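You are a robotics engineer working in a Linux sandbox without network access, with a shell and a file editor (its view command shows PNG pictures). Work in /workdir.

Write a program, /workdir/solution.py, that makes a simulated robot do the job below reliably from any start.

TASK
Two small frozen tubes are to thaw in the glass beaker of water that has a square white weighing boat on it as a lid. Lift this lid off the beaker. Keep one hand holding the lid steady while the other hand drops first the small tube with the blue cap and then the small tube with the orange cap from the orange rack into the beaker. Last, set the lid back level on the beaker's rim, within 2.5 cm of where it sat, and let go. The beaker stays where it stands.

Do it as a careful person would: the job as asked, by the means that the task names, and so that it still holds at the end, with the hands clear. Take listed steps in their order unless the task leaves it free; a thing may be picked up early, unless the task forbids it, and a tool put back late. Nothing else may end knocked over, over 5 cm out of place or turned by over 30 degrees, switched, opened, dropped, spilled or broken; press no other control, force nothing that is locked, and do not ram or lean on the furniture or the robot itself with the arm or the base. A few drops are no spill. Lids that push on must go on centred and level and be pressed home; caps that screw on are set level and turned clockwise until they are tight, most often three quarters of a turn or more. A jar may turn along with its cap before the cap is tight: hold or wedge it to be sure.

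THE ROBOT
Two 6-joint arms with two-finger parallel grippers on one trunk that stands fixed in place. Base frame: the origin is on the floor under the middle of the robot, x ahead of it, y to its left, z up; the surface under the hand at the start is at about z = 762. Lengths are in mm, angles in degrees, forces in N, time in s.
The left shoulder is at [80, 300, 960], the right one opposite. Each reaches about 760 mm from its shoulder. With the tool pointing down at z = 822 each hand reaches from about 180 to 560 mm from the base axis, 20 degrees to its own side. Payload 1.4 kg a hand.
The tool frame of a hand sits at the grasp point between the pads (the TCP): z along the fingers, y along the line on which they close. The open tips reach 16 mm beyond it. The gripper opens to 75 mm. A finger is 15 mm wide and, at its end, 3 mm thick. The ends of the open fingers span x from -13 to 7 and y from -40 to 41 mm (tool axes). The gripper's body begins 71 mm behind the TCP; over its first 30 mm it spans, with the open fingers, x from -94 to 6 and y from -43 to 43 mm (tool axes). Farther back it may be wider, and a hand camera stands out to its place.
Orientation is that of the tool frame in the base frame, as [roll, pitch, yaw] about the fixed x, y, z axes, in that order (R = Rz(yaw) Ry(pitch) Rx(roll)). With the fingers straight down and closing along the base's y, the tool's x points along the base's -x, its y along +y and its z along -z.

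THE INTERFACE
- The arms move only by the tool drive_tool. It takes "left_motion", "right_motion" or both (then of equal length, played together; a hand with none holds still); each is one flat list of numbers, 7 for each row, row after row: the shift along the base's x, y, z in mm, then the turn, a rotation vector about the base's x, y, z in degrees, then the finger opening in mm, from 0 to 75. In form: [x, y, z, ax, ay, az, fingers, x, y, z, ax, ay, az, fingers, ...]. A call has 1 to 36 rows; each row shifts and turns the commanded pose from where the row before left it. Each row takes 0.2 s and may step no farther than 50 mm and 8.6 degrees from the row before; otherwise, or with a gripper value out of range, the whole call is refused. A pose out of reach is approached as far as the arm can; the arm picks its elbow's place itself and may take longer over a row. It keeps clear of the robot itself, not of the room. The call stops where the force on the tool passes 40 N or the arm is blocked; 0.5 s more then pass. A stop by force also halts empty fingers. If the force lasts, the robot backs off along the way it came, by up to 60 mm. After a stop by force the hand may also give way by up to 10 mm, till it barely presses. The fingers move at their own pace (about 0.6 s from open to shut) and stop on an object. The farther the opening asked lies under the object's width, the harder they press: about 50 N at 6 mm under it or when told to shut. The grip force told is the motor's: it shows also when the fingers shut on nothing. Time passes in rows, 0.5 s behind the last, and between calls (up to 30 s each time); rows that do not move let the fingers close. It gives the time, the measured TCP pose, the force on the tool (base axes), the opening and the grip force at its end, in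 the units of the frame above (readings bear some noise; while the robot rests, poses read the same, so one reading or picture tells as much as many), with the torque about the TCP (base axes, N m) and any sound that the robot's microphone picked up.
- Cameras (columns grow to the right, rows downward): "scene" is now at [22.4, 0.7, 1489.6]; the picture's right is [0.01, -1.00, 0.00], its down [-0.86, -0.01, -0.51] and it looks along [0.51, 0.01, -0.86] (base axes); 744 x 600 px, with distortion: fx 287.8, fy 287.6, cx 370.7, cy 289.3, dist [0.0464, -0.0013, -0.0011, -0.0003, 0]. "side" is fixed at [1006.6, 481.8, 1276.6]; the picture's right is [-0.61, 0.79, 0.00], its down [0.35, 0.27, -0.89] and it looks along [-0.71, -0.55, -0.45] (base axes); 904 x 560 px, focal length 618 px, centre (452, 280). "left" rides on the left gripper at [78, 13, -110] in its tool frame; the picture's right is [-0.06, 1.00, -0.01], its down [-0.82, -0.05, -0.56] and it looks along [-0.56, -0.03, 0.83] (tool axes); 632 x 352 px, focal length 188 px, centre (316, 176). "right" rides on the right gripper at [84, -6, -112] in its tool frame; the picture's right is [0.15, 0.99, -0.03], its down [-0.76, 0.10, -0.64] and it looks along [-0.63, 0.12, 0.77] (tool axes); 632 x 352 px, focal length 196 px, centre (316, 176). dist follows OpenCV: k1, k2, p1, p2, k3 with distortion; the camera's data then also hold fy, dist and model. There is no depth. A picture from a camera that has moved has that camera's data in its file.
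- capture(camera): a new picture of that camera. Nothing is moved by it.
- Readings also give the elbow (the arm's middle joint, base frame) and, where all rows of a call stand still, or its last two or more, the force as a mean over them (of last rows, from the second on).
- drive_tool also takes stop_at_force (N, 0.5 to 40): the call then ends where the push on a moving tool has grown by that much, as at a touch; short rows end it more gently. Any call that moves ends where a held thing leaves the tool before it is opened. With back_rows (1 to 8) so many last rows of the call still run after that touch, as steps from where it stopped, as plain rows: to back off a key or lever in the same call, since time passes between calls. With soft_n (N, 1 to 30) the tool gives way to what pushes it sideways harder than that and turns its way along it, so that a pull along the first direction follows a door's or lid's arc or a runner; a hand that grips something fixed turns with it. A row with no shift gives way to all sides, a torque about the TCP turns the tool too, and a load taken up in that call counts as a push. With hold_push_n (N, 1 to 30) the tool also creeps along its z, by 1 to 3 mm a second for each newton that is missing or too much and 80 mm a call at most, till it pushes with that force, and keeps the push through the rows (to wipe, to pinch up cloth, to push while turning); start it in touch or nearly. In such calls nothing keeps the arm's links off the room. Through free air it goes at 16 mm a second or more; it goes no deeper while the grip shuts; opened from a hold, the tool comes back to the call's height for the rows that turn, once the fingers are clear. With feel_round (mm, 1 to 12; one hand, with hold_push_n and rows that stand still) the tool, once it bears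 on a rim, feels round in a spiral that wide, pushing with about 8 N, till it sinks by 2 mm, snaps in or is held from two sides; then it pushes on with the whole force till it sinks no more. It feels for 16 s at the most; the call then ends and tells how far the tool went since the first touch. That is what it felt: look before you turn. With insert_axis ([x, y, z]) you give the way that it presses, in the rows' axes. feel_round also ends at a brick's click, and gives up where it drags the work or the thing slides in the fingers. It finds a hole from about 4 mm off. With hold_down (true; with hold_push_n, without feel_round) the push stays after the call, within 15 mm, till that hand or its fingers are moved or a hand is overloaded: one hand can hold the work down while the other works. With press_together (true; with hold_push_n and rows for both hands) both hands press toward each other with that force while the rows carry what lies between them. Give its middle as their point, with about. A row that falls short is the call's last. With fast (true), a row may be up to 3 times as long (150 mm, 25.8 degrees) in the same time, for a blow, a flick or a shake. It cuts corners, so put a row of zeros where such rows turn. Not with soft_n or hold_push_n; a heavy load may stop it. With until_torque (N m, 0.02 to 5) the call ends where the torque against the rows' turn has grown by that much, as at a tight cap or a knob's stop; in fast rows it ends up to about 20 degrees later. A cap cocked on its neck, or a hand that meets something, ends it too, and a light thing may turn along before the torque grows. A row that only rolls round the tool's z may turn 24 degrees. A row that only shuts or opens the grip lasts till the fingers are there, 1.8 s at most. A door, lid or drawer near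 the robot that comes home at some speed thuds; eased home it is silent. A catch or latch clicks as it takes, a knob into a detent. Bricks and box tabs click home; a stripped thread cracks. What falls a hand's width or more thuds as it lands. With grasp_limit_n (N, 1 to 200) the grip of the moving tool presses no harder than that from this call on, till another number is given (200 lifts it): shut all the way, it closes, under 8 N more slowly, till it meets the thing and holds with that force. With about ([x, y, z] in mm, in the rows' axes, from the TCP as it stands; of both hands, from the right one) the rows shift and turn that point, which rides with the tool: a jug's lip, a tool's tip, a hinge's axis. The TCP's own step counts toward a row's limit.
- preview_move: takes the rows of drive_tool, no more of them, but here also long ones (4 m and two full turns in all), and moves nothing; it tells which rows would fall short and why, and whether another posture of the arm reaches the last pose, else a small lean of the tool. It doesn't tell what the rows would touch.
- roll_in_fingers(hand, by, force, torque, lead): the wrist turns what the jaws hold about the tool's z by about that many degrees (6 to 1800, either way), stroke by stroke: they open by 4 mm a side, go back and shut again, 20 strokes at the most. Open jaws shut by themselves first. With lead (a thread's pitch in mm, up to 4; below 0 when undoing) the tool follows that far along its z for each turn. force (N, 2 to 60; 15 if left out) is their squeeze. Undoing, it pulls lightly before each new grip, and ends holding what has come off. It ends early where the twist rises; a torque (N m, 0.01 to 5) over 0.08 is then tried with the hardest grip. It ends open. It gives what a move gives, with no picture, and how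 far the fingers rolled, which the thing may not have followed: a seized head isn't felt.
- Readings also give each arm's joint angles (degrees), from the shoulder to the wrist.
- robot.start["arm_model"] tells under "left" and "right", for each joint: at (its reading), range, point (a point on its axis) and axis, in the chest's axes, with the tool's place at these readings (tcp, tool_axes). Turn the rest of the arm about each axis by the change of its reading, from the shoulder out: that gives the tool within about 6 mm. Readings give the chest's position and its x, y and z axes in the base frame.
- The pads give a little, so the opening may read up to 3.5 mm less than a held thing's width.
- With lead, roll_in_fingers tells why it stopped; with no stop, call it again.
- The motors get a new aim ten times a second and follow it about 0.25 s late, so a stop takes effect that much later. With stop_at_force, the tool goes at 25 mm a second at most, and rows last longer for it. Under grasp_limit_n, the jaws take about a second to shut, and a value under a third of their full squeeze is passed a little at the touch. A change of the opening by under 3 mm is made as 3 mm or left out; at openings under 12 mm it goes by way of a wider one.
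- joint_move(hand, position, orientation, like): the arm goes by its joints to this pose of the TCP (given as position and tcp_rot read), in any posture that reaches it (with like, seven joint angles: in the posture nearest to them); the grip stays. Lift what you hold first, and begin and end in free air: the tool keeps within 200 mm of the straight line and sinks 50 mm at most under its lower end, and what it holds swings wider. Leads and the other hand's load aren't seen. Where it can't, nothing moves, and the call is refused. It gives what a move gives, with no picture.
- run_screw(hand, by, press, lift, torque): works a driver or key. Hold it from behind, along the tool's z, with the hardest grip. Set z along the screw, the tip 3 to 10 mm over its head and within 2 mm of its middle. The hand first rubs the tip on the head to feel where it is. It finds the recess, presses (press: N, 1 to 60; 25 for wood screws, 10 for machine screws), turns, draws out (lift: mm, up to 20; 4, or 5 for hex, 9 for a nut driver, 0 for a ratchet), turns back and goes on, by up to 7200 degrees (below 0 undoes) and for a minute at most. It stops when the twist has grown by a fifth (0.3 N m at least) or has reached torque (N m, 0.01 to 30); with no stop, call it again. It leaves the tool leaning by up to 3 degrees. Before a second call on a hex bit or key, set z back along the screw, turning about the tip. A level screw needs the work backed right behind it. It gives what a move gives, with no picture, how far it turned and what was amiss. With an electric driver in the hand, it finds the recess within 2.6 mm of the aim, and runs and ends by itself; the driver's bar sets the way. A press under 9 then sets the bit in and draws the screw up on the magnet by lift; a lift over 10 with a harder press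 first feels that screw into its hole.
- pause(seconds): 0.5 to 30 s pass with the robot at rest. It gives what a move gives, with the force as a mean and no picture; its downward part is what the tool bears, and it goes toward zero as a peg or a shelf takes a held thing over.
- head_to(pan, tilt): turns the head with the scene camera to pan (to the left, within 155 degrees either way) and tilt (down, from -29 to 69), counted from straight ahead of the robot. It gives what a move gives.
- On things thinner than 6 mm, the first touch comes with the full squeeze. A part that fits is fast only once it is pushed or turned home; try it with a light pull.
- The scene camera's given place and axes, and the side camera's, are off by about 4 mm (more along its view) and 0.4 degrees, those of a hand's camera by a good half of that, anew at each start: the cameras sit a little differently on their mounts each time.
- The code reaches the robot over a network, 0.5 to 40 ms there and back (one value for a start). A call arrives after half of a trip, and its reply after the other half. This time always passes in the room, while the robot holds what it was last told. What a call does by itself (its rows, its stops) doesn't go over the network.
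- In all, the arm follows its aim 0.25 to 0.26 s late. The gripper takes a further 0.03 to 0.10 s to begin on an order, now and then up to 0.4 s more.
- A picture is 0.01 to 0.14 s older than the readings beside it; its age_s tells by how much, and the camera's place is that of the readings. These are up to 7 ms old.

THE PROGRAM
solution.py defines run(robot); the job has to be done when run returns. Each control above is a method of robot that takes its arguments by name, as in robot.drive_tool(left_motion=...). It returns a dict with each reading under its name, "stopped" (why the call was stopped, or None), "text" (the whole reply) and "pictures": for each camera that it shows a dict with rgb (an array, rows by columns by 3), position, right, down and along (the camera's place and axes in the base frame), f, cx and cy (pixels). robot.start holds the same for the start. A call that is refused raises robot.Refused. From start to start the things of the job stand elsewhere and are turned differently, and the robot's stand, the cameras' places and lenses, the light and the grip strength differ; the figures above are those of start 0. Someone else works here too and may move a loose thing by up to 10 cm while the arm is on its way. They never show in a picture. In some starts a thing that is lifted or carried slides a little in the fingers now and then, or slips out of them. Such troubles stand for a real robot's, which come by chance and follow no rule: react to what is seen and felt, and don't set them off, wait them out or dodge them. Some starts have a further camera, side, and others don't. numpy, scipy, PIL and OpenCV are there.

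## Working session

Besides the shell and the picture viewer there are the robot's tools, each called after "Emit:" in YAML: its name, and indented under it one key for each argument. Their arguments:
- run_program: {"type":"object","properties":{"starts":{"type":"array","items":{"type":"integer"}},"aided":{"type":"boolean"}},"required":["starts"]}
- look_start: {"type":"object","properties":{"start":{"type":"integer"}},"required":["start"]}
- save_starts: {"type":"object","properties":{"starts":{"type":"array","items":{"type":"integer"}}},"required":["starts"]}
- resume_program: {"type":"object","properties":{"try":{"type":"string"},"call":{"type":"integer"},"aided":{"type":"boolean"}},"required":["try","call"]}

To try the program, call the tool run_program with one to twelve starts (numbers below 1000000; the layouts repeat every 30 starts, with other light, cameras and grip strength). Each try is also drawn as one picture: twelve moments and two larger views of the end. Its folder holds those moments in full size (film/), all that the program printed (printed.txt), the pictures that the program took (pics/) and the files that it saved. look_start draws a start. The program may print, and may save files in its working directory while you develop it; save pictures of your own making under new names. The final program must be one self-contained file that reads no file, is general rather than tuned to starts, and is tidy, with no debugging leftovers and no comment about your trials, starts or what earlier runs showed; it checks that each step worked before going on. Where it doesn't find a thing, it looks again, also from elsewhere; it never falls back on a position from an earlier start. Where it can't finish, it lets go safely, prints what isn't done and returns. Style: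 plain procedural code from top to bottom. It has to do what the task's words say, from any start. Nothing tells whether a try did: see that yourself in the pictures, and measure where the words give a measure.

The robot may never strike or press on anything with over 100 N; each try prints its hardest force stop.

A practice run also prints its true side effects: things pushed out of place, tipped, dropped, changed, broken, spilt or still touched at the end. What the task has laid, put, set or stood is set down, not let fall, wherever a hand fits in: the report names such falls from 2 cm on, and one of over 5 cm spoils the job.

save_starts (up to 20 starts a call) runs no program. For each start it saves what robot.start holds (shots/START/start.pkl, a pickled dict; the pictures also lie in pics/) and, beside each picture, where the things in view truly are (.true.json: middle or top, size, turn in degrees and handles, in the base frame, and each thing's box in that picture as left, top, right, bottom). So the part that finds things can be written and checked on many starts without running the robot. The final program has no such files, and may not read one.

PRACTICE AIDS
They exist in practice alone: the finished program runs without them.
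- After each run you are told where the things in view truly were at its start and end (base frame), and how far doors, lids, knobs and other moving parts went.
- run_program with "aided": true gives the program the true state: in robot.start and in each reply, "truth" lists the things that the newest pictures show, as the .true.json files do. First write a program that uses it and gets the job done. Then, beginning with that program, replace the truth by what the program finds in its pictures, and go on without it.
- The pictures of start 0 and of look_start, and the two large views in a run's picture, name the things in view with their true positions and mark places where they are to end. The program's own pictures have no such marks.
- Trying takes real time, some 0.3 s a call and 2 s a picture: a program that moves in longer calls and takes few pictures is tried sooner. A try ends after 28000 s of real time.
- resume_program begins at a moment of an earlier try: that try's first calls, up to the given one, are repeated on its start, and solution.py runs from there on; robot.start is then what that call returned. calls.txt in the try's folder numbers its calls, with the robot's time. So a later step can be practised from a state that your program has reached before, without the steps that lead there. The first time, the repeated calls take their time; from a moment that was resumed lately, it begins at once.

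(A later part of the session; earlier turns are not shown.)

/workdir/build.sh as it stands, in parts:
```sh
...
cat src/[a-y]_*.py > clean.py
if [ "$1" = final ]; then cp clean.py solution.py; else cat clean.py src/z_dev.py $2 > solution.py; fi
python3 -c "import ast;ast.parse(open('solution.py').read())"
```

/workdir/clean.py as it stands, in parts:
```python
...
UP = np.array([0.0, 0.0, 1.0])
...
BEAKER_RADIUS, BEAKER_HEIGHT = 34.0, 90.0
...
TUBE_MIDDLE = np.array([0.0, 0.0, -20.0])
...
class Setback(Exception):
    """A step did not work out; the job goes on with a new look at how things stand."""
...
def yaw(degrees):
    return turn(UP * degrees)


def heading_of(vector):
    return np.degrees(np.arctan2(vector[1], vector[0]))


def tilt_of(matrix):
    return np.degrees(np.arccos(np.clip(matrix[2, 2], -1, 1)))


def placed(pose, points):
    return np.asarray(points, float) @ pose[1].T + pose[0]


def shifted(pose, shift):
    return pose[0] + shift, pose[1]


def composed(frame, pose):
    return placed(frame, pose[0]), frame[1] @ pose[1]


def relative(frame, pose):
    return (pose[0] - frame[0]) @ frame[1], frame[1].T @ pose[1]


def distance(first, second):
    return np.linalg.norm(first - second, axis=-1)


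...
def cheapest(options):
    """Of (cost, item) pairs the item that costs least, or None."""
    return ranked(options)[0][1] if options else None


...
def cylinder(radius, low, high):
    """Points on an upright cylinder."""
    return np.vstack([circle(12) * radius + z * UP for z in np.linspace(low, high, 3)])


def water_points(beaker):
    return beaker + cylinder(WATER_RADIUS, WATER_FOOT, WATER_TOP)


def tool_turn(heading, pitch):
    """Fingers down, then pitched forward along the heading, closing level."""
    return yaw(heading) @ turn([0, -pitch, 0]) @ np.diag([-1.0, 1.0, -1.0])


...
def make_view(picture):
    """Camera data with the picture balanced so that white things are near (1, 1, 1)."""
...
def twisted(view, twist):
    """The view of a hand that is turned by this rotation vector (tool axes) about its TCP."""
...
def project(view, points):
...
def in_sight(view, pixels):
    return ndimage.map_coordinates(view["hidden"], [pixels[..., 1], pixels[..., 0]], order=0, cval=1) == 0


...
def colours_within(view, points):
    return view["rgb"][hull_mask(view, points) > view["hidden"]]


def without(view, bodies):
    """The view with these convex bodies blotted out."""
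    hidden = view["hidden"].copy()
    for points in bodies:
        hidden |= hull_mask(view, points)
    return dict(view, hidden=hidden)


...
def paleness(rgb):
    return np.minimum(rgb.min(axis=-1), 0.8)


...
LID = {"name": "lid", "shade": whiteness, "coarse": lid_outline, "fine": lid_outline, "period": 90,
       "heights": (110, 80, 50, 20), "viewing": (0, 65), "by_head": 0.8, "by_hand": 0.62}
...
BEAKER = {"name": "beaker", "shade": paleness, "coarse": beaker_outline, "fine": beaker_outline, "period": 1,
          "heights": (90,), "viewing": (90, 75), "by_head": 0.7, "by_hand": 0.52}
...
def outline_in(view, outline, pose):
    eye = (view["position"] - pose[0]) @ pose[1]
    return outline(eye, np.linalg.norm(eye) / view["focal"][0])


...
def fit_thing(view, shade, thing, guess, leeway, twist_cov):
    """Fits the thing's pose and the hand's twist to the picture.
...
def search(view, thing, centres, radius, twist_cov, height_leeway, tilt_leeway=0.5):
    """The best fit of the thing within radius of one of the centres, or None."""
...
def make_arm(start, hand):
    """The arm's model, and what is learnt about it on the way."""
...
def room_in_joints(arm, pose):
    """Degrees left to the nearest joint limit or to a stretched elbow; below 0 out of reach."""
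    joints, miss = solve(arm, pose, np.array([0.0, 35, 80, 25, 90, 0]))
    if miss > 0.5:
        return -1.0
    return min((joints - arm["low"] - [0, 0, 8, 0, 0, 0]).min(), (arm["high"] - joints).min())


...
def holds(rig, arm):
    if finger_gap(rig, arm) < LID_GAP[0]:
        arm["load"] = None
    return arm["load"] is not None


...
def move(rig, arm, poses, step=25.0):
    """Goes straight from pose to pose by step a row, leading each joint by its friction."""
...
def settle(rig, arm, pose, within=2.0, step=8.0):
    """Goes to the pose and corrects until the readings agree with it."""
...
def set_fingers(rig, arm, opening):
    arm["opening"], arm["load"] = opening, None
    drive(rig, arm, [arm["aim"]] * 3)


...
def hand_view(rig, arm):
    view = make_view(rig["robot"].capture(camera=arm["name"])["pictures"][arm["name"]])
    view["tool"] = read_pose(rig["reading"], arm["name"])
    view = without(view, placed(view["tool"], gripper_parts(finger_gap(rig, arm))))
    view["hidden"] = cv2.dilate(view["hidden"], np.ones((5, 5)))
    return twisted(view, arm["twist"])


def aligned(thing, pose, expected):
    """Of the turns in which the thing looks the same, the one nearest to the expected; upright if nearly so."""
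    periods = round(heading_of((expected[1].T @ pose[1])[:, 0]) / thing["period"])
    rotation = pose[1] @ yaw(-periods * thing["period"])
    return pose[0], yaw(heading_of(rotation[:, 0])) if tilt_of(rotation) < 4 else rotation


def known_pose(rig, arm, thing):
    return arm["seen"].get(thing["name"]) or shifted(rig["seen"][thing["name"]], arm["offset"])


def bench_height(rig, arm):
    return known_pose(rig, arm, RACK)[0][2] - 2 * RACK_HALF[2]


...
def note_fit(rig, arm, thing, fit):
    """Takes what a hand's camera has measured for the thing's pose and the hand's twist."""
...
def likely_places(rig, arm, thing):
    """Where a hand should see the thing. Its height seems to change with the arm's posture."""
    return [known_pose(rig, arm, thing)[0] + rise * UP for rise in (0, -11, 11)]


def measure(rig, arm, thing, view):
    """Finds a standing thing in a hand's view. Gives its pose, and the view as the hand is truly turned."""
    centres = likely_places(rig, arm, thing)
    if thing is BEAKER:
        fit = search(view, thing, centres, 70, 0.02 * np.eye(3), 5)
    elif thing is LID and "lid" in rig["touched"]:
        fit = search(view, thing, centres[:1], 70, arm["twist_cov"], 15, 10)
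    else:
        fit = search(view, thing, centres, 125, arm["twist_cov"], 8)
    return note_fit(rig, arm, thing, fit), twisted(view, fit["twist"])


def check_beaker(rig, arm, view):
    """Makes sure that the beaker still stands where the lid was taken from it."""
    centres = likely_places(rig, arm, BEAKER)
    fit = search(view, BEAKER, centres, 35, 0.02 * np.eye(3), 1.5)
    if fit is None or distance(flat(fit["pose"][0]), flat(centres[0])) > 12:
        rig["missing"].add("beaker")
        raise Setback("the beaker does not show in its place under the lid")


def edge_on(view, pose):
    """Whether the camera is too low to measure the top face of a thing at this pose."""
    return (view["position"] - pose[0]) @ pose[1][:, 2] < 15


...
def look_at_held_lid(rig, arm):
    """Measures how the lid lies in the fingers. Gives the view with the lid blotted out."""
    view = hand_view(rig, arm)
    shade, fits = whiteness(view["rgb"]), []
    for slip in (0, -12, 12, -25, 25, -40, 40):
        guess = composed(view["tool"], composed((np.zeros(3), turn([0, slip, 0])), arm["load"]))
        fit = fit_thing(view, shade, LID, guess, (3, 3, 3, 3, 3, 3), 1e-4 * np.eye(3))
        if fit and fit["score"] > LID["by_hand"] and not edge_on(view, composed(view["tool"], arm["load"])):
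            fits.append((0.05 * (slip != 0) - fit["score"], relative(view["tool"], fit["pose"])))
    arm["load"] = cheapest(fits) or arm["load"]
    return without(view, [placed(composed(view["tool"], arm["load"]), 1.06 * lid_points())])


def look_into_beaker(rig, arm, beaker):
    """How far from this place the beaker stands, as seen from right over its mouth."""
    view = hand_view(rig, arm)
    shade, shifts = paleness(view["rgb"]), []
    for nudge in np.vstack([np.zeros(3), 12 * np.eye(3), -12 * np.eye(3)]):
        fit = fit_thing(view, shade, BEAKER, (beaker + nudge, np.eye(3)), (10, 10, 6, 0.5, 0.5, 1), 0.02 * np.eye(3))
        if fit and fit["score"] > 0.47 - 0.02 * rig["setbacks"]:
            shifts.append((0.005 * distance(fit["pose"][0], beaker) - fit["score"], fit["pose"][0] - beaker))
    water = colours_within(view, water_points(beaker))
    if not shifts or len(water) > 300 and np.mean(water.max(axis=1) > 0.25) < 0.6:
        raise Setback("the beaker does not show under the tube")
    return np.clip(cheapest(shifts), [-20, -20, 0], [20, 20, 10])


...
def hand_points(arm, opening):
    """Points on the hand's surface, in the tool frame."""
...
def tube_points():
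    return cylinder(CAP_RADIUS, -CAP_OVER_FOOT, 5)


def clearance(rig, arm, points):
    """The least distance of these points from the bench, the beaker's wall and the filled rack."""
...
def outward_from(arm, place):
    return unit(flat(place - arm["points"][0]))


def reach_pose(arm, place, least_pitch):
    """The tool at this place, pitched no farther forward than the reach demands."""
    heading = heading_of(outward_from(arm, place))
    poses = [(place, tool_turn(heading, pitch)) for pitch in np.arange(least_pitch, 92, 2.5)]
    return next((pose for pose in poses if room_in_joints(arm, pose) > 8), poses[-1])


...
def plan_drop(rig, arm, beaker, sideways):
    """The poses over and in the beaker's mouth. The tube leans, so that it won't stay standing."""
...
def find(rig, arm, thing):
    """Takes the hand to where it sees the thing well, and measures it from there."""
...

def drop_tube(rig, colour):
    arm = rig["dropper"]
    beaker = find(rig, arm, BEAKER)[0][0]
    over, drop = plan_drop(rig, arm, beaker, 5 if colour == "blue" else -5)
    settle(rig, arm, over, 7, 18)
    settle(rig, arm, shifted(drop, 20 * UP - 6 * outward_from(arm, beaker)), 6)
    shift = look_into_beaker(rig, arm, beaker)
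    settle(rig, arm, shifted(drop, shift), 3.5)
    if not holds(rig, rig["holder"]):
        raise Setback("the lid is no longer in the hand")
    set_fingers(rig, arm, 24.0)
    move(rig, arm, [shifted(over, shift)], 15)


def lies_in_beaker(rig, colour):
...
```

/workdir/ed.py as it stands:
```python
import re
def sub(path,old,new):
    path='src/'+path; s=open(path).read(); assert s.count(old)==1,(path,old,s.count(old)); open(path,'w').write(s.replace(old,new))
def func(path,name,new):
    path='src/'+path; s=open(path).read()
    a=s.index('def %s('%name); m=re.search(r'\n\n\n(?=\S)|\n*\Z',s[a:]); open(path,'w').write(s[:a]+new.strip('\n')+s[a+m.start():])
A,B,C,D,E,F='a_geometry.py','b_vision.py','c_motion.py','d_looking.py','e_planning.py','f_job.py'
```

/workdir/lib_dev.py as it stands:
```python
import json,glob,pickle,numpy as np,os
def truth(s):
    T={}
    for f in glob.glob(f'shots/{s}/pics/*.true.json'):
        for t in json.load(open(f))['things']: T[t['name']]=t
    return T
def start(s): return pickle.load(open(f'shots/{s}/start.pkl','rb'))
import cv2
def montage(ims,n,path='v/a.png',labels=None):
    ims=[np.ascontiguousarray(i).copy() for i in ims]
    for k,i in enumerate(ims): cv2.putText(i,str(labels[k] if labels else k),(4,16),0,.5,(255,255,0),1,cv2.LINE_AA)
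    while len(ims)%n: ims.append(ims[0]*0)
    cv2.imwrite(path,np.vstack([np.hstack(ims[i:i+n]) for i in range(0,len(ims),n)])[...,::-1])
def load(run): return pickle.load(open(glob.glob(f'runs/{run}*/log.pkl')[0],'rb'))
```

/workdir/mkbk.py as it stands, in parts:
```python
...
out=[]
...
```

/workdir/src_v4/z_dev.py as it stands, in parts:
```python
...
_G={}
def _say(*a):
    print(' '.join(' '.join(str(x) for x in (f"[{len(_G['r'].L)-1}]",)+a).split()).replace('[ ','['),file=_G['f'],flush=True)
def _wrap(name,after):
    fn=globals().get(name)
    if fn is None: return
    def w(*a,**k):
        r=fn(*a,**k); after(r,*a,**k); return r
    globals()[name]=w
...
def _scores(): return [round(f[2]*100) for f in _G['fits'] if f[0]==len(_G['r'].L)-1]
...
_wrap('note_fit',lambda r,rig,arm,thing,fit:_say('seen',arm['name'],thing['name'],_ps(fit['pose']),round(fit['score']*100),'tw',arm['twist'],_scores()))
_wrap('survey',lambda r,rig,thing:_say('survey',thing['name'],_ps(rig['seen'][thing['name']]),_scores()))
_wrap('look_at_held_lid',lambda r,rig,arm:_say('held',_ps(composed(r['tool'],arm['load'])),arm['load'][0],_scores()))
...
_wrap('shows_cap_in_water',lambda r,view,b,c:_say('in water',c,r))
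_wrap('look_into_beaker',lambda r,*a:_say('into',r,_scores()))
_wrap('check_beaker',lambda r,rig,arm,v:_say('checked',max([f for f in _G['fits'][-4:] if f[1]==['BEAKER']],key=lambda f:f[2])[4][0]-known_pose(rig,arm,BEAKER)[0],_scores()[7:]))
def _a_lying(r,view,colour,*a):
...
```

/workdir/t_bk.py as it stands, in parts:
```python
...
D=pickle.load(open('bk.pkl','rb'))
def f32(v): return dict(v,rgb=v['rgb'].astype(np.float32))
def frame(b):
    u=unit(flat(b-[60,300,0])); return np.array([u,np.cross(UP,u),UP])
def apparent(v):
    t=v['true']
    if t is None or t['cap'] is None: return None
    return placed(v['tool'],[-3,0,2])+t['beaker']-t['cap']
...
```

Emit:
run_program:
  starts: [228,233,288,291,245]
  aided: true

```text
start 228: the program ran to its end; ended at 137 s after 74 calls; force stops 0; side effects: none; picture: runs/024_start228/film.png
truly, at the start (base frame, mm): weighing boat middle [639.0, -177.0, 864.0], turned 57.0 degrees; frozen buffer tube middle [591.0, 158.0, 788.0], turned 174.0 degrees; salt beaker middle [639.0, -177.0, 809.0], turned 57.0 degrees; master mix tube middle [630.0, 130.0, 788.0], turned -162.0 degrees; library tube cap middle [413.0, 305.0, 813.0], turned -16.0 degrees; dna tube cap middle [374.0, 333.0, 813.0], turned -60.0 degrees; cell suspension tube cap middle [453.0, 278.0, 813.0], turned -22.0 degrees; fresh tube cap middle [441.0, 345.0, 813.0], turned -52.0 degrees; library tube middle [413.0, 305.0, 788.0], turned -16.0 degrees; bead tube cap middle [402.0, 372.0, 813.0], turned -46.0 degrees; dna tube middle [374.0, 333.0, 788.0], turned -60.0 degrees; digest tube cap middle [480.0, 317.0, 813.0], turned -58.0 degrees; cell suspension tube middle [453.0, 278.0, 788.0], turned -22.0 degrees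; sample rack middle [437.0, 318.0, 777.0], turned -35.0 degrees; fresh tube middle [441.0, 345.0, 788.0], turned -52.0 degrees; bead tube middle [402.0, 372.0, 788.0], turned -46.0 degrees
truly, at the end (base frame, mm): weighing boat middle [640.0, -176.0, 864.0], turned 58.0 degrees; frozen buffer tube middle [646.0, -182.0, 774.0], turned 69.0 degrees; salt beaker middle [639.0, -177.0, 809.0], turned 57.0 degrees; master mix tube middle [630.0, -185.0, 781.0], turned 165.0 degrees; dna tube cap middle [374.0, 333.0, 813.0], turned -60.0 degrees; bead tube cap middle [402.0, 372.0, 813.0], turned -46.0 degrees; library tube cap middle [413.0, 305.0, 813.0], turned -16.0 degrees; dna tube middle [374.0, 333.0, 788.0], turned -60.0 degrees; used tip pot middle [322.0, 478.0, 815.0], turned -38.0 degrees; fresh tube cap middle [441.0, 345.0, 813.0], turned -52.0 degrees; bead tube middle [402.0, 372.0, 788.0], turned -46.0 degrees; library tube middle [413.0, 305.0, 788.0], turned -16.0 degrees; cell suspension tube cap middle [453.0, 278.0, 813.0], turned -22.0 degrees; fresh tube middle [441.0, 345.0, 788.0], turned -52.0 degrees; digest tube cap middle [480.0, 317.0, 813.0], turned -58.0 degrees; sample rack middle [437.0, 318.0, 777.0], turned -35.0 degrees
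truly, parts that move: small tip box lid turns from 0 (shut) to 115 (open) degrees: -0 at the start, -0 to -0 on the way, -0 at the end
Done: both tubes are in the beaker, and the lid is back on it.

start 233: the program ran to its end; ended at 134 s after 71 calls; force stops 0; side effects: none; picture: runs/024_start233/film.png
truly, at the start (base frame, mm): weighing boat middle [546.0, -229.0, 865.0], turned 126.0 degrees; frozen buffer tube middle [487.0, 168.0, 789.0], turned -45.0 degrees; salt beaker middle [546.0, -229.0, 810.0], turned 126.0 degrees; master mix tube middle [524.0, 137.0, 789.0], turned -114.0 degrees; cell suspension tube cap middle [390.0, 320.0, 813.0], turned -36.0 degrees; digest tube cap middle [426.0, 352.0, 813.0], turned -72.0 degrees; library tube cap middle [358.0, 356.0, 813.0], turned -30.0 degrees; cell suspension tube middle [390.0, 320.0, 789.0], turned -36.0 degrees; fresh tube cap middle [394.0, 388.0, 813.0], turned -66.0 degrees; digest tube middle [426.0, 352.0, 789.0], turned -72.0 degrees; library tube middle [358.0, 356.0, 789.0], turned -30.0 degrees; sample rack middle [384.0, 363.0, 778.0], turned -49.0 degrees; primer tube cap middle [482.0, 236.0, 813.0], turned -51.0 degrees; fresh tube middle [394.0, 388.0, 789.0], turned -66.0 degrees; water blank tube cap middle [451.0, 199.0, 813.0], turned -65.0 degrees; dna tube cap middle [326.0, 392.0, 813.0], turned -74.0 degrees
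truly, at the end (base frame, mm): weighing boat middle [548.0, -229.0, 865.0], turned 127.0 degrees; frozen buffer tube middle [542.0, -240.0, 775.0], turned -137.0 degrees; salt beaker middle [546.0, -229.0, 810.0], turned 126.0 degrees; master mix tube middle [557.0, -223.0, 775.0], turned -127.0 degrees; dna tube cap middle [326.0, 392.0, 813.0], turned -74.0 degrees; library tube cap middle [358.0, 356.0, 813.0], turned -30.0 degrees; bead tube cap middle [362.0, 424.0, 813.0], turned -60.0 degrees; cell suspension tube cap middle [390.0, 320.0, 813.0], turned -36.0 degrees; fresh tube cap middle [394.0, 388.0, 813.0], turned -66.0 degrees; dna tube middle [326.0, 392.0, 789.0], turned -74.0 degrees; library tube middle [358.0, 356.0, 789.0], turned -30.0 degrees; digest tube cap middle [426.0, 352.0, 813.0], turned -72.0 degrees; bead tube middle [362.0, 424.0, 789.0], turned -60.0 degrees; cell suspension tube middle [390.0, 320.0, 789.0], turned -36.0 degrees; fresh tube middle [394.0, 388.0, 789.0], turned -66.0 degrees; sample rack middle [384.0, 363.0, 778.0], turned -49.0 degrees
truly, parts that move: small tip box lid turns from 0 (shut) to 115 (open) degrees: -0 at the start, -0 to -0 on the way, -0 at the end; medium tip box lid turns from 0 (shut) to 115 (open) degrees: 105.1 at the start, 105.1 to 105.1 on the way, 105.1 at the end; top tube drawer slides from 0 (shut) to 440 (open) mm: 0 at the start, 0 to 0 on the way, 0 at the end
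Done: both tubes are in the beaker, and the lid is back on it.

start 288: the program ran to its end; ended at 147 s after 80 calls; force stops 0; side effects: none; picture: runs/024_start288/film.png
truly, at the start (base frame, mm): weighing boat middle [639.0, -177.0, 864.0], turned 57.0 degrees; frozen buffer tube middle [591.0, 158.0, 788.0], turned 174.0 degrees; salt beaker middle [639.0, -177.0, 809.0], turned 57.0 degrees; master mix tube middle [630.0, 130.0, 788.0], turned -162.0 degrees; library tube cap middle [413.0, 305.0, 813.0], turned -16.0 degrees; dna tube cap middle [374.0, 333.0, 813.0], turned -60.0 degrees; cell suspension tube cap middle [453.0, 278.0, 813.0], turned -22.0 degrees; fresh tube cap middle [441.0, 345.0, 813.0], turned -52.0 degrees; bead tube cap middle [402.0, 372.0, 813.0], turned -46.0 degrees; library tube middle [413.0, 305.0, 788.0], turned -16.0 degrees; dna tube middle [374.0, 333.0, 788.0], turned -60.0 degrees; digest tube cap middle [480.0, 317.0, 813.0], turned -58.0 degrees; sample rack middle [437.0, 318.0, 777.0], turned -35.0 degrees; cell suspension tube middle [453.0, 278.0, 788.0], turned -22.0 degrees; fresh tube middle [441.0, 345.0, 788.0], turned -52.0 degrees; bead tube middle [402.0, 372.0, 788.0], turned -46.0 degrees
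truly, at the end (base frame, mm): weighing boat middle [640.0, -176.0, 864.0], turned 57.0 degrees; frozen buffer tube middle [631.0, -164.0, 774.0], turned -132.0 degrees; salt beaker middle [630.0, -168.0, 809.0], turned 58.0 degrees; master mix tube middle [637.0, -156.0, 779.0], turned -93.0 degrees; dna tube cap middle [374.0, 333.0, 813.0], turned -60.0 degrees; bead tube cap middle [402.0, 372.0, 813.0], turned -46.0 degrees; library tube cap middle [413.0, 305.0, 813.0], turned -16.0 degrees; dna tube middle [374.0, 333.0, 788.0], turned -60.0 degrees; used tip pot middle [322.0, 478.0, 815.0], turned -38.0 degrees; fresh tube cap middle [441.0, 345.0, 813.0], turned -52.0 degrees; bead tube middle [402.0, 372.0, 788.0], turned -46.0 degrees; library tube middle [413.0, 305.0, 788.0], turned -16.0 degrees; cell suspension tube cap middle [453.0, 278.0, 813.0], turned -22.0 degrees; fresh tube middle [441.0, 345.0, 788.0], turned -52.0 degrees; digest tube cap middle [480.0, 317.0, 813.0], turned -58.0 degrees; sample rack middle [437.0, 318.0, 777.0], turned -35.0 degrees
truly, parts that move: small tip box lid turns from 0 (shut) to 115 (open) degrees: -0 at the start, -0 to -0 on the way, -0 at the end
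Done: both tubes are in the beaker, and the lid is back on it.

start 291: the program ran to its end; ended at 134 s after 72 calls; force stops 0; side effects: none; picture: runs/024_start291/film.png
truly, at the start (base frame, mm): weighing boat middle [634.0, -172.0, 862.0], turned 101.0 degrees; frozen buffer tube middle [574.0, 221.0, 786.0], turned -166.0 degrees; salt beaker middle [634.0, -172.0, 807.0], turned 101.0 degrees; master mix tube middle [612.0, 191.0, 786.0], turned 86.0 degrees; cell suspension tube cap middle [465.0, 343.0, 810.0], turned -31.0 degrees; library tube cap middle [431.0, 377.0, 810.0], turned -25.0 degrees; cell suspension tube middle [465.0, 343.0, 786.0], turned -31.0 degrees; dna tube cap middle [396.0, 410.0, 810.0], turned -69.0 degrees; library tube middle [431.0, 377.0, 786.0], turned -25.0 degrees; digest tube cap middle [499.0, 378.0, 810.0], turned -67.0 degrees; fresh tube cap middle [464.0, 411.0, 810.0], turned -61.0 degrees; dna tube middle [396.0, 410.0, 786.0], turned -69.0 degrees; sample rack middle [456.0, 385.0, 775.0], turned -44.0 degrees; digest tube middle [499.0, 378.0, 786.0], turned -67.0 degrees; bead tube cap middle [430.0, 444.0, 810.0], turned -55.0 degrees; fresh tube middle [464.0, 411.0, 786.0], turned -61.0 degrees
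truly, at the end (base frame, mm): weighing boat middle [633.0, -169.0, 862.0], turned 102.0 degrees; frozen buffer tube middle [635.0, -180.0, 771.0], turned 52.0 degrees; salt beaker middle [634.0, -172.0, 807.0], turned 101.0 degrees; master mix tube middle [634.0, -172.0, 780.0], turned 172.0 degrees; dna tube cap middle [396.0, 410.0, 810.0], turned -69.0 degrees; used tip pot middle [277.0, 478.0, 812.0], turned -47.0 degrees; library tube cap middle [431.0, 377.0, 810.0], turned -25.0 degrees; dna tube middle [396.0, 410.0, 786.0], turned -69.0 degrees; bead tube cap middle [430.0, 444.0, 810.0], turned -55.0 degrees; cell suspension tube cap middle [465.0, 343.0, 810.0], turned -31.0 degrees; library tube middle [431.0, 377.0, 786.0], turned -25.0 degrees; fresh tube cap middle [464.0, 411.0, 810.0], turned -61.0 degrees; bead tube middle [430.0, 444.0, 786.0], turned -55.0 degrees; cell suspension tube middle [465.0, 343.0, 786.0], turned -31.0 degrees; digest tube cap middle [499.0, 378.0, 810.0], turned -67.0 degrees; sample rack middle [456.0, 385.0, 775.0], turned -44.0 degrees
truly, parts that move: small tip box lid turns from 0 (shut) to 115 (open) degrees: -0 at the start, -0 to -0 on the way, -0 at the end; mini spinner power switch turns from 0 (shut) to 22 (open) degrees: 22 at the start, 22 to 22 on the way, 22 at the end; top tube drawer slides from 0 (shut) to 440 (open) mm: 0 at the start, 0 to 0 on the way, 0 at the end; medium tip box lid turns from 0 (shut) to 115 (open) degrees: 105.1 at the start, 105.1 to 105.1 on the way, 105.1 at the end
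Done: both tubes are in the beaker, and the lid is back on it.

start 245: the program ran to its end; ended at 129 s after 71 calls; force stops 0; side effects: none; picture: runs/024_start245/film.png
truly, at the start (base frame, mm): weighing boat middle [516.0, 78.0, 853.0], turned -123.0 degrees; frozen buffer tube middle [456.0, 242.0, 776.0], turned -91.0 degrees; salt beaker middle [516.0, 78.0, 798.0], turned -123.0 degrees; master mix tube middle [479.0, 200.0, 776.0], turned 1.0 degrees; cell suspension tube cap middle [329.0, 370.0, 801.0], turned -82.0 degrees; digest tube cap middle [377.0, 366.0, 801.0], turned -118.0 degrees; water blank tube cap middle [433.0, 284.0, 801.0], turned -86.0 degrees; library tube cap middle [333.0, 418.0, 801.0], turned -76.0 degrees; cell suspension tube middle [329.0, 370.0, 776.0], turned -82.0 degrees; frozen buffer tube cap middle [456.0, 242.0, 801.0], turned -91.0 degrees; fresh tube cap middle [381.0, 414.0, 801.0], turned -112.0 degrees; digest tube middle [377.0, 366.0, 776.0], turned -118.0 degrees; water blank tube middle [433.0, 284.0, 776.0], turned -86.0 degrees; primer tube cap middle [475.0, 307.0, 801.0], turned -72.0 degrees; library tube middle [333.0, 418.0, 776.0], turned -76.0 degrees; sample rack middle [356.0, 404.0, 766.0], turned -95.0 degrees
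truly, at the end (base frame, mm): weighing boat middle [517.0, 81.0, 853.0], turned -123.0 degrees; frozen buffer tube middle [519.0, 72.0, 762.0], turned 64.0 degrees; salt beaker middle [516.0, 78.0, 798.0], turned -123.0 degrees; master mix tube middle [518.0, 77.0, 771.0], turned -10.0 degrees; cell suspension tube cap middle [329.0, 370.0, 801.0], turned -82.0 degrees; library tube cap middle [333.0, 418.0, 801.0], turned -76.0 degrees; digest tube cap middle [377.0, 366.0, 801.0], turned -118.0 degrees; fresh tube cap middle [381.0, 414.0, 801.0], turned -112.0 degrees; cell suspension tube middle [329.0, 370.0, 776.0], turned -82.0 degrees; dna tube cap middle [337.0, 466.0, 801.0], turned -120.0 degrees; library tube middle [333.0, 418.0, 776.0], turned -76.0 degrees; digest tube middle [377.0, 366.0, 776.0], turned -118.0 degrees; bead tube cap middle [385.0, 462.0, 801.0], turned -106.0 degrees; sample rack middle [356.0, 404.0, 766.0], turned -95.0 degrees; water blank tube cap middle [433.0, 285.0, 801.0], turned -86.0 degrees; fresh tube middle [381.0, 414.0, 776.0], turned -112.0 degrees
Done: both tubes are in the beaker, and the lid is back on it.
```

```bash
cd /workdir && python3 t_rel.py 024; python3 t_near.py 024_start288; sed -n '/^\[29\]/,/^\[43\]/p;/^\[5[4-9]\]/p;/^\[6[0-9]\]/p;/^\[7[0-9]\]/p' runs/024_start288/dev.txt | cut -c1-130
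```

```text
228 [35] 84/81 shift[-5.  8. 10.] r0 l6 z-0 p77 [58] 83/68 shift[-2.  7.  8.] r-3 l-6 z7 p75 moved []
233 [34] 74/71 shift[  2. -14.   0.] r10 l5 z7 p60 [55] 65/65 shift[-17.   9.   9.] r-7 l-6 z3 p63 moved []
245 [35] 78/65 shift[-5. -2.  0.] r-7 l9 z13 p52 [55] 83/92 shift[ 11. -10.   0.] r8 l-7 z11 p52 moved []
288 [38] 81/78 shift[-17.  18.  10.] r6 l5 z2 p81 [64] 78/63 shift[3. 3. 6.] r9 l-1 z4 p70 moved [(38, 39, array([-9.,  8.]))]
291 [34] 78/79 shift[-2. -4.  4.] r4 l2 z2 p70 [56] 69/78 shift[-8.  2.  8.] r-6 l-5 z2 p70 moved []
024_start288 camera [  84.    7. -109.]
  31 cap [ 8.  4. 62.] foot [38.  3. 29.] hand gap 52 at [ 5.  9. 16.] read-true [-2. -9. 18.] force [ 8. -0. -0.] [ 639. -177.]
  32 cap [ 9.  3. 64.] foot [38.  2. 30.] hand gap 54 at [ 5.  9. 16.] read-true [-2. -7. 17.] force [-2. -0. -0.] [ 639. -177.]
  33 cap [ 9.  3. 56.] foot [40.  3. 23.] hand gap 46 at [ 5.  9. 16.] read-true [-1. -8. 18.] force [ 6. -0.  0.] [ 639. -177.]
  34 cap [ 6.  4. 33.] foot [38.  2.  2.] hand gap 25 at [ 5.  9. 16.] read-true [-3. -8. 17.] force [-8. -0.  1.] [ 639. -177.]
  35 cap [ 6.  4. 31.] foot [39.  2.  2.] hand gap 23 at [ 5.  9. 16.] read-true [ -3. -11.  17.] force [12.  0. -1.] [ 639. -177.]
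  36 cap [ 6.  2. 31.] foot [39.  2.  2.] hand gap 24 at [ 5.  9. 16.] read-true [-2. -8. 17.] force [ 7. -0. -1.] [ 639. -176.]
  37 cap [ 6.  4. 30.] foot [40.  2.  1.] hand gap 22 at [ 5.  9. 16.] read-true [-3. -8. 17.] force [ 9. -0. -1.] [ 639. -176.]
  39 cap [ 3.  4. 28.] foot [39.  4.  2.] hand gap 22 at [ 5.  9. 16.] read-true [-3. -8. 17.] force [-1. -1.  2.] [ 630. -168.]
  40 cap [ 2.  4. 26.] foot [39.  4.  2.] hand gap 20 at [  7.  18. -19.] read-true [-3. -7. 16.] force [ 1. -0.  1.] [ 630. -168.]
  41 cap [-1.  4. 20.] foot [39.  4.  2.] hand gap 14 at [  7.  18. -19.] read-true [-3. -7. 16.] force [-4. -0. -0.] [ 630. -168.]
  42 cap [-1.  4. 20.] foot [40.  4.  3.] hand gap 14 at [  7.  18. -19.] read-true [-3. -7. 17.] force [ 2. -0.  1.] [ 630. -168.]
  43 cap [-1.  4. 20.] foot [40.  4.  3.] hand gap 14 at [  7.  18. -19.] read-true [-3. -7. 16.] force [-5.  1.  0.] [ 630. -168.]
  44 cap [-1.  4. 20.] foot [39.  4.  2.] hand gap 14 at [  7.  18. -19.] read-true [-3. -7. 16.] force [-1. -0.  0.] [ 630. -168.]
  62 cap [-3. -4. 67.] foot [20. -4. 29.] hand gap 57 at [ 5. -9. 16.] read-true [ -2. -10.  18.] force [16.  1. -0.] [ 630. -168.]
  63 cap [-11.  -5.  34.] foot [12. -5. -4.] hand gap 28 at [  6. -12.   3.] read-true [-2. -9. 18.] force [ 3. -0.  0.] [ 630. -168.]
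  65 cap [-4. -1. 25.] foot [ 19.  -1. -13.] hand gap 22 at [  7. -15. -10.] read-true [-1. -9. 18.] force [-3.  0. -0.] [ 630. -168.]
[29] move left 56.0 to [538.6 -103. 938. ] p 42 err [1. 1.2 -6.5] w 11.6
[30] seen left beaker [651. -201.7 854.2] y5 t0 81 tw [2.1 2.6 -0.9] [68, 29, 65, 72, 81, 26, 67, 19, 51, 25, 45]
[31] move left 59.7 to [639.5 -183.4 924.2] p 77 err [-0.6 0.6 7.4] w 11.6
[32] move left 61.2 to [639.5 -183.4 924.2] p 77 err [0.1 0.7 8.4] w 11.6
[33] move left 62.7 to [639.5 -183.4 924.2] p 77 err [0.5 -0.2 1.7] w 11.6
[34] move left 65.0 to [634.9 -179.6 891.9] p 77 err [2.1 -1.3 9.7] w 11.6
[35] move left 66.9 to [634.9 -179.6 891.9] p 77 err [0.2 -3.2 8. ] w 11.6
[36] move left 68.7 to [634.9 -179.6 891.9] p 77 err [1.2 -1.9 7.5] w 11.6
[37] move left 70.4 to [634.9 -179.6 891.9] p 77 err [1.9 -0.5 6.6] w 11.6
[38] into [-16.8 18.4 10. ] [33, 25, 25, 78, 15, 32, 24]
[39] move left 72.7 to [622.6 -165. 881.9] p 77 err [3.1 -4.2 14. ] w 11.6
[40] move left 74.4 to [622.6 -165. 881.9] p 77 err [2.9 -3.1 11.7] w 11.6
[41] move left 76.1 to [622.6 -165. 881.9] p 77 err [0.6 -0.8 5.7] w 11.6
[42] move left 77.6 to [622.6 -165. 881.9] p 77 err [0.8 -1. 6.1] w 11.6
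[43] move left 79.1 to [622.6 -165. 881.9] p 77 err [0.8 -0.7 5.7] w 11.6
[54] seen left rack [612.5 167.5 800.9] y143 t0 79 tw [2.1 2.7 -0.8] [79, 79, 66, 39, 12]
[55] move left 99.0 to [623.3 127.7 822.8] p 35 err [-1.8 0.8 -2.6] w 36.0
[56] move left 100.7 to [623.3 127.7 822.8] p 35 err [-0. -0.3 0.6] w 36.0
[57] seen left rack [612.2 166.3 801.1] y143 t0 71 tw [2.1 2.7 -0.8] [71, 71, 61, 62, 16]
[58] fingers left (0.0,) 11.6 15.2
[59] move left 106.3 to [623.3 128.2 862.7] p 35 err [-1.2 0. -1.4] w 11.6
[60] move left 111.5 to [540.4 -107.9 929.2] p 42 err [-1.2 -0. -6. ] w 11.6
[61] seen left beaker [631.2 -183.6 863.9] y-0 t0 78 tw [2.1 2.7 -0.8] [68, 40, 28, 25, 53, 40, 35, 38, 78, 68, 76, 35]
[62] move left 114.9 to [614.8 -174. 933.9] p 68 err [-0. -0.1 3.2] w 11.6
[63] move left 117.0 to [610.2 -170.1 906.2] p 68 err [-1.2 1.4 -2.3] w 11.6
[64] into [3. 3.3 5.7] [59, 57, 63, 63, 28, 35, 43]
[65] move left 119.0 to [617.8 -170.7 891.9] p 68 err [-0.5 0.7 2.7] w 11.6
[66] fingers left (24.0,) 24.5 0.1
[67] move left 122.2 to [617.8 -170.7 939.7] p 68 err [-0.4 1.3 -6.8] w 24.5
[68] move left 124.9 to [532. -99.7 938.9] p 42 err [-1.7 0.6 1. ] w 75.0
[69] in water orange True
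[70] move left 130.5 to [294.8 349.8 1012. ] p 15 err [-0.6 0.5 3.7] w 75.0
[71] move right 133.6 to [613.9 -206.7 916.4] p 29 err [-1. -0.3 0.1] w 2.4
[72] held [635.3 -175.7 913.5] y59 t0 [3.3 34.7 16.7] [91, 83, 63, 43, 10, 23, 17]
[72] checked [-8.2 8.2 0.7] [68, 52, 16, 42]
[73] move right 135.8 to [613.3 -206.5 896.2] p 29 err [-0. 0.1 -0.3] w 2.4
[74] held [634.4 -175.2 893.4] y59 t0 [4. 34.1 15.6] [100, 91, 92, 45, 13, 33, 9]
[75] move right 137.9 to [614.6 -206.3 884.5] p 30 err [0.4 -0.1 0.5] w 2.4
[76] held [635.9 -175. 883.2] y59 t0 [4.2 34.4 15.2] [100, 92, 92, 39, 10, 33, 13]
[77] fingers right (32.0,) 32.3 0.0
[78] move right 142.4 to [581.1 -225.8 957. ] p 30 err [-1.1 2.1 -0.4] w 32.3
[79] seen right lid [635.5 -176.3 882.6] y59 t1 100 tw [2.1 2.4 0.2] [100, 73, 76, 73]
```

```bash
cd /workdir && python3 mkbk.py | head -1 && cat > t_bk5.py <<'E'
from t_bk import *
import re
from multiprocessing import Pool
def one(k):
    c=D[k]
    if len(c['views'])<2: return
    v,w=f32(c['views'][0]),c['views'][1]; A=apparent(w); A0=apparent(v)
    if A is None or A0 is None or w['true']['cap'][2]-w['true']['mid'][2]<14 or w['true']['cap'][2]<w['true']['beaker'][2]: return
    run,st,_=c['name'].split('_'); txt=open(f'runs/{run}_start{st}/dev.txt').read()
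    zs=[float(s.split()[2]) for i,s in re.findall(r'\[(\d+)\] seen left rack \[(.*?)\]',txt) if int(i)<c['i']]
    g=np.r_[A0[:2],zs[0]+64]
    f=search(v,BEAKER,[g+r*UP for r in (0,-11,11)],70,.02*np.eye(3),5)
    return c['name'],f['pose'][0],g[2],zs[-1]+64,v['position'],A,180-tilt_of(w['tool'][1])
if __name__=='__main__':
    with Pool(2) as p: R=[r for r in p.map(one,range(len(D))) if r]
    for which in (2,3):
      for share in (0,.4,.6,.8,1):
        E=[]
        for r in R:
            n,P,eye,A,p=r[0],r[1],r[4],r[5],r[6]; ray=P-65*UP-eye; E.append(np.r_[frame(A)@(P+ray/ray[2]*share*(r[which]-P[2])-A),p])
        E=np.array(E); far=E[:,3]>58
        print(which,share,'near',(~far).sum(),E[~far,:3].mean(0),E[~far,:3].std(0),'| far',far.sum(),E[far,:3].mean(0),E[far,:3].std(0),E[far,:3].min(0),E[far,:3].max(0))
E
python3 t_bk5.py; python3 - <<'E'
from lib_dev import *
from clean import *
for back,up in ((10,35),(25,35),(40,35)):
  for s in (4,16):
    st=start(s); arm=make_arm(st,'left'); p=st['pictures']['left']; out=[]
    for r in (490,660,700,720,740,750):
        b=np.array([80,300,852.])+r*yaw(-42)[:,0]
        rig={'seen':{'beaker':(b,np.eye(3)),'rack':(np.array([560,220,788.]),yaw(140))},'dropper':arm}
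        R=tool_turn(0,35); arm['load']=relative((-R@[-3,0,2],R),(np.zeros(3),np.eye(3)))
        over,drop=plan_drop(rig,arm,b,5)
        t=reach_pose(arm,drop[0]+up*UP-back*outward_from(arm,b),45); v=make_view(p); v['position']=placed(t,arm['camera'][0]); v['axes']=arm['camera'][1]@t[1].T
        pts=placed((b,np.eye(3)),outline_in(v,beaker_outline,(b,np.eye(3)))[0])
        out.append('p%.0f/%.0f n%d'%(180-tilt_of(t[1]),180-tilt_of(drop[1]),in_sight(v,project(v,pts)).sum()))
    print(back,up,s,out)
E
```

```text
150 88 142 61
2 0 near 42 [-1.  -2.8  2.9] [6.7 5.3 8.6] | far 35 [ 2.   0.2 -0.8] [7.8 3.7 6.9] [-13.   -6.4 -18.6] [26.8  6.6 11.6]
2 0.4 near 42 [ 0.2 -2.9  1.8] [5.5 5.3 7.3] | far 35 [ 2.   0.2 -0.9] [7.6 3.8 6.9] [-12.2  -6.5 -14.7] [20.4  6.7 11.1]
2 0.6 near 42 [ 0.8 -2.9  1.2] [5.4 5.3 6.9] | far 35 [ 2.   0.2 -0.9] [8.5 3.8 7.5] [-15.7  -6.5 -13.7] [18.4  6.7 13.6]
2 0.8 near 42 [ 1.4 -2.9  0.6] [5.9 5.3 6.9] | far 35 [ 1.9  0.1 -1. ] [10.   3.9  8.3] [-19.2  -6.5 -15.2] [20.8  6.7 16. ]
2 1 near 42 [ 2. -3.  0.] [6.6 5.3 7.1] | far 35 [ 1.9  0.1 -1. ] [11.7  3.9  9.4] [-22.6  -6.5 -16.6] [23.2  6.7 18.4]
3 0 near 42 [-1.  -2.8  2.9] [6.7 5.3 8.6] | far 35 [ 2.   0.2 -0.8] [7.8 3.7 6.9] [-13.   -6.4 -18.6] [26.8  6.6 11.6]
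3 0.4 near 42 [ 1.  -2.9  1.1] [4.8 5.3 6.6] | far 35 [ 2.8  0.1 -1.5] [5.9 3.8 5.8] [ -8.5  -6.5 -13.9] [18.9  6.6  8.5]
3 0.6 near 42 [ 1.9 -2.9  0.2] [4.3 5.3 5.9] | far 35 [ 3.3  0.1 -1.9] [5.7 3.8 5.7] [-10.   -6.5 -11.5] [15.   6.7  9.6]
3 0.8 near 42 [ 2.9 -3.  -0.7] [4.2 5.3 5.3] | far 35 [ 3.7  0.1 -2.2] [6.1 3.8 5.9] [-11.6  -6.5 -11.4] [14.4  6.7 10.7]
3 1 near 42 [ 3.9 -3.  -1.6] [4.6 5.3 5. ] | far 35 [ 4.1  0.1 -2.6] [7.1 3.9 6.4] [-13.2  -6.5 -11.9] [15.2  6.7 11.8]
10 35 4 ['p45/52 n30', 'p50/52 n26', 'p60/60 n21', 'p65/65 n17', 'p70/72 n15', 'p72/75 n12']
10 35 16 ['p45/52 n33', 'p50/52 n29', 'p60/60 n24', 'p65/65 n22', 'p70/72 n20', 'p72/75 n18']
25 35 4 ['p45/52 n35', 'p48/52 n32', 'p55/60 n27', 'p60/65 n25', 'p65/72 n23', 'p68/75 n23']
25 35 16 ['p45/52 n39', 'p48/52 n37', 'p55/60 n31', 'p60/65 n29', 'p65/72 n27', 'p68/75 n26']
40 35 4 ['p45/52 n41', 'p45/52 n41', 'p52/60 n33', 'p55/65 n33', 'p60/72 n30', 'p62/75 n29']
40 35 16 ['p45/52 n47', 'p45/52 n47', 'p52/60 n37', 'p55/65 n36', 'p60/72 n33', 'p62/75 n31']
```

```bash
cd /workdir && python3 - <<'E'
from ed import *
sub(D,'''        fit = search(view, thing, centres, 70, 0.02 * np.eye(3), 5)
''','''        fit = search(view, thing, centres, 70, 0.02 * np.eye(3), 5)
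        if fit:
            # Its size in the picture tells its distance only roughly, so the bench's height has a say too.
            ray = water_points(fit["pose"][0]).mean(axis=0) - view["position"]
            too_low = bench_height(rig, arm) + BEAKER_HEIGHT - fit["pose"][0][2]
            fit["pose"] = shifted(fit["pose"], 0.6 * too_low * ray / ray[2])
''')
func(D,'check_beaker','''
def check_beaker(rig, arm, view):
    """Measures the beaker under the held lid. It should still stand where the lid was taken from it."""
    centres = likely_places(rig, arm, BEAKER)
    fit = search(view, BEAKER, centres, 35, 0.02 * np.eye(3), 1.5)
    if fit:
        ray = water_points(fit["pose"][0]).mean(axis=0) - view["position"]
        beaker = fit["pose"][0] + (centres[0][2] - fit["pose"][0][2]) * ray / ray[2]
    if fit is None or distance(beaker, centres[0]) > 12:
        rig["missing"].add("beaker")
        raise Setback("the beaker does not show in its place under the lid")
    arm["seen"]["beaker"] = beaker, np.eye(3)
''')
E
python3 - <<'E'
import os; os.chdir('/workdir')
from ed import *
# one helper for both hands
func(D,'measure','''
def search_beaker(rig, arm, view, trust):
    """Its size in the picture tells its distance only roughly, so the bench's height gets this much trust."""
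    fit = search(view, BEAKER, likely_places(rig, arm, BEAKER), 70, 0.02 * np.eye(3), 5)
    if fit:
        ray = water_points(fit["pose"][0]).mean(axis=0) - view["position"]
        too_low = bench_height(rig, arm) + BEAKER_HEIGHT - fit["pose"][0][2]
        fit["pose"] = shifted(fit["pose"], trust * too_low * ray / ray[2])
    return fit


def measure(rig, arm, thing, view):
    """Finds a standing thing in a hand's view. Gives its pose, and the view as the hand is truly turned."""
    centres = likely_places(rig, arm, thing)
    if thing is BEAKER:
        fit = search_beaker(rig, arm, view, 0.6)
    elif thing is LID and "lid" in rig["touched"]:
        fit = search(view, thing, centres[:1], 70, arm["twist_cov"], 15, 10)
    else:
        fit = search(view, thing, centres, 125, arm["twist_cov"], 8)
    return note_fit(rig, arm, thing, fit), twisted(view, fit["twist"])
''')
func(D,'check_beaker','''
def check_beaker(rig, arm, view):
    """Measures the beaker under the held lid. It should still stand where the lid was taken from it."""
    fit = search_beaker(rig, arm, view, 1.0)
    if fit is None or distance(fit["pose"][0], known_pose(rig, arm, BEAKER)[0]) > 15:
        rig["missing"].add("beaker")
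        raise Setback("the beaker does not show in its place under the lid")
    if distance(fit["pose"][0], known_pose(rig, arm, BEAKER)[0]) > 5:
        arm["seen"]["beaker"] = fit["pose"]
''')
func(D,'look_into_beaker','''
def look_into_beaker(rig, arm):
    """Measures the beaker again, from close by its mouth."""
    view, beaker = view_past_tube(rig, arm), known_pose(rig, arm, BEAKER)
    shade, shifts = paleness(view["rgb"]), []
    for nudge in np.vstack([np.zeros(3), 12 * np.eye(3), -12 * np.eye(3)]):
        fit = fit_thing(view, shade, BEAKER, shifted(beaker, nudge), (10, 10, 6, 0.5, 0.5, 1), 0.02 * np.eye(3))
        if fit and fit["score"] > 0.47 - 0.02 * rig["setbacks"]:
            shifts.append((0.005 * distance(fit["pose"][0], beaker[0]) - fit["score"], fit["pose"][0] - beaker[0]))
    water = colours_within(view, water_points(beaker[0]))
    if not shifts or (len(water) > 300 and np.mean(water.max(axis=1) > 0.25) < 0.6):
        raise Setback("the beaker does not show under the tube")
    arm["seen"]["beaker"] = shifted(beaker, np.clip(cheapest(shifts), [-20, -20, 0], [20, 20, 12]))
''')
sub(D,'''def aligned(thing, pose, expected):''','''def view_past_tube(rig, arm):
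    """The hand's view, with a tube that it holds blotted out."""
    view = hand_view(rig, arm)
    return without(view, [placed(composed(view["tool"], arm["load"]), cylinder(10, -48, 6))] if arm["load"] else [])


def aligned(thing, pose, expected):''')
sub(F,'''        view = hand_view(rig, arm)
        if arm["load"]:
            view = without(view, [placed(composed(view["tool"], arm["load"]), cylinder(10, -48, 6))])
        pose, view = measure(rig, arm, thing, view)
''','''        pose, view = measure(rig, arm, thing, view_past_tube(rig, arm))
''')
func(E,'plan_drop','''
def plan_drop(rig, arm, sideways):
    """The pose that holds the tube in the beaker's mouth. The tube leans, so that it won't stay standing."""
    beaker = known_pose(rig, arm, BEAKER)[0]
    outward, options = outward_from(arm, beaker), []
    points = np.vstack([hand_points(arm, 24), placed(arm["load"], tube_points())])
    for pitch in np.arange(20, 86, 2.5):
        rotation = tool_turn(heading_of(outward), pitch)
        lower_part = TUBE_MIDDLE - 11 * (rotation @ arm["load"][1])[2, 2] * UP
        place = beaker + sideways * np.cross(UP, outward) - rotation @ placed(arm["load"], lower_part)
        poses = [(place + rise * UP, rotation) for rise in range(-9, 40, 3)]
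        drop = next((pose for pose in poses if clearance(rig, arm, placed(pose, points)) > 11), None)
        if drop and room_in_joints(arm, shifted(drop, 45 * UP)) > 0:
            upright = max(17 - tilt_of(rotation @ arm["load"][1]), 0)
            options.append((3 * upright + 0.5 * abs(pitch - 50) + (drop[0] - place)[2], drop))
    if not options:
        raise Setback("the beaker stands where the hand cannot reach it")
    return cheapest(options)
''')
func(F,'drop_tube','''
def drop_tube(rig, colour):
    arm = rig["dropper"]
    beaker = find(rig, arm, BEAKER)[0][0]
    settle(rig, arm, reach_pose(arm, beaker + 64 * UP - 45 * outward_from(arm, beaker), 45), 8, 15)
    look_into_beaker(rig, arm)
    drop = plan_drop(rig, arm, 5 if colour == "blue" else -5)
    settle(rig, arm, shifted(drop, 32 * UP), 7)
    settle(rig, arm, drop, 3.5)
    if not holds(rig, rig["holder"]):
        raise Setback("the lid is no longer in the hand")
    set_fingers(rig, arm, 24.0)
    move(rig, arm, [shifted(drop, 45 * UP)], 15)
''')
sub('z_dev.py',"lambda r,*a:_say('into',r,_scores())","lambda r,rig,arm:_say('into',arm['seen']['beaker'][0]-_G['b'],_scores())")
sub('z_dev.py',"_wrap('survey'","_wrap('note_fit',lambda r,*a:_G.update(b=r[0]))\n_wrap('survey'")
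sub('z_dev.py',"_wrap('check_beaker',lambda r,rig,arm,v:_say('checked',max([f for f in _G['fits'][-4:] if f[1]==['BEAKER']],key=lambda f:f[2])[4][0]-known_pose(rig,arm,BEAKER)[0],_scores()[7:]))",
 "_wrap('search_beaker',lambda r,rig,arm,v,t:t==1 and _say('checked',r and (r['pose'][0]-known_pose(rig,arm,BEAKER)[0],round(100*r['score']))))")
E
cd /workdir; ./build.sh; awk 'length>120' clean.py; python3 -m pyflakes clean.py 2>/dev/null | head
```

```text
(no output)
```

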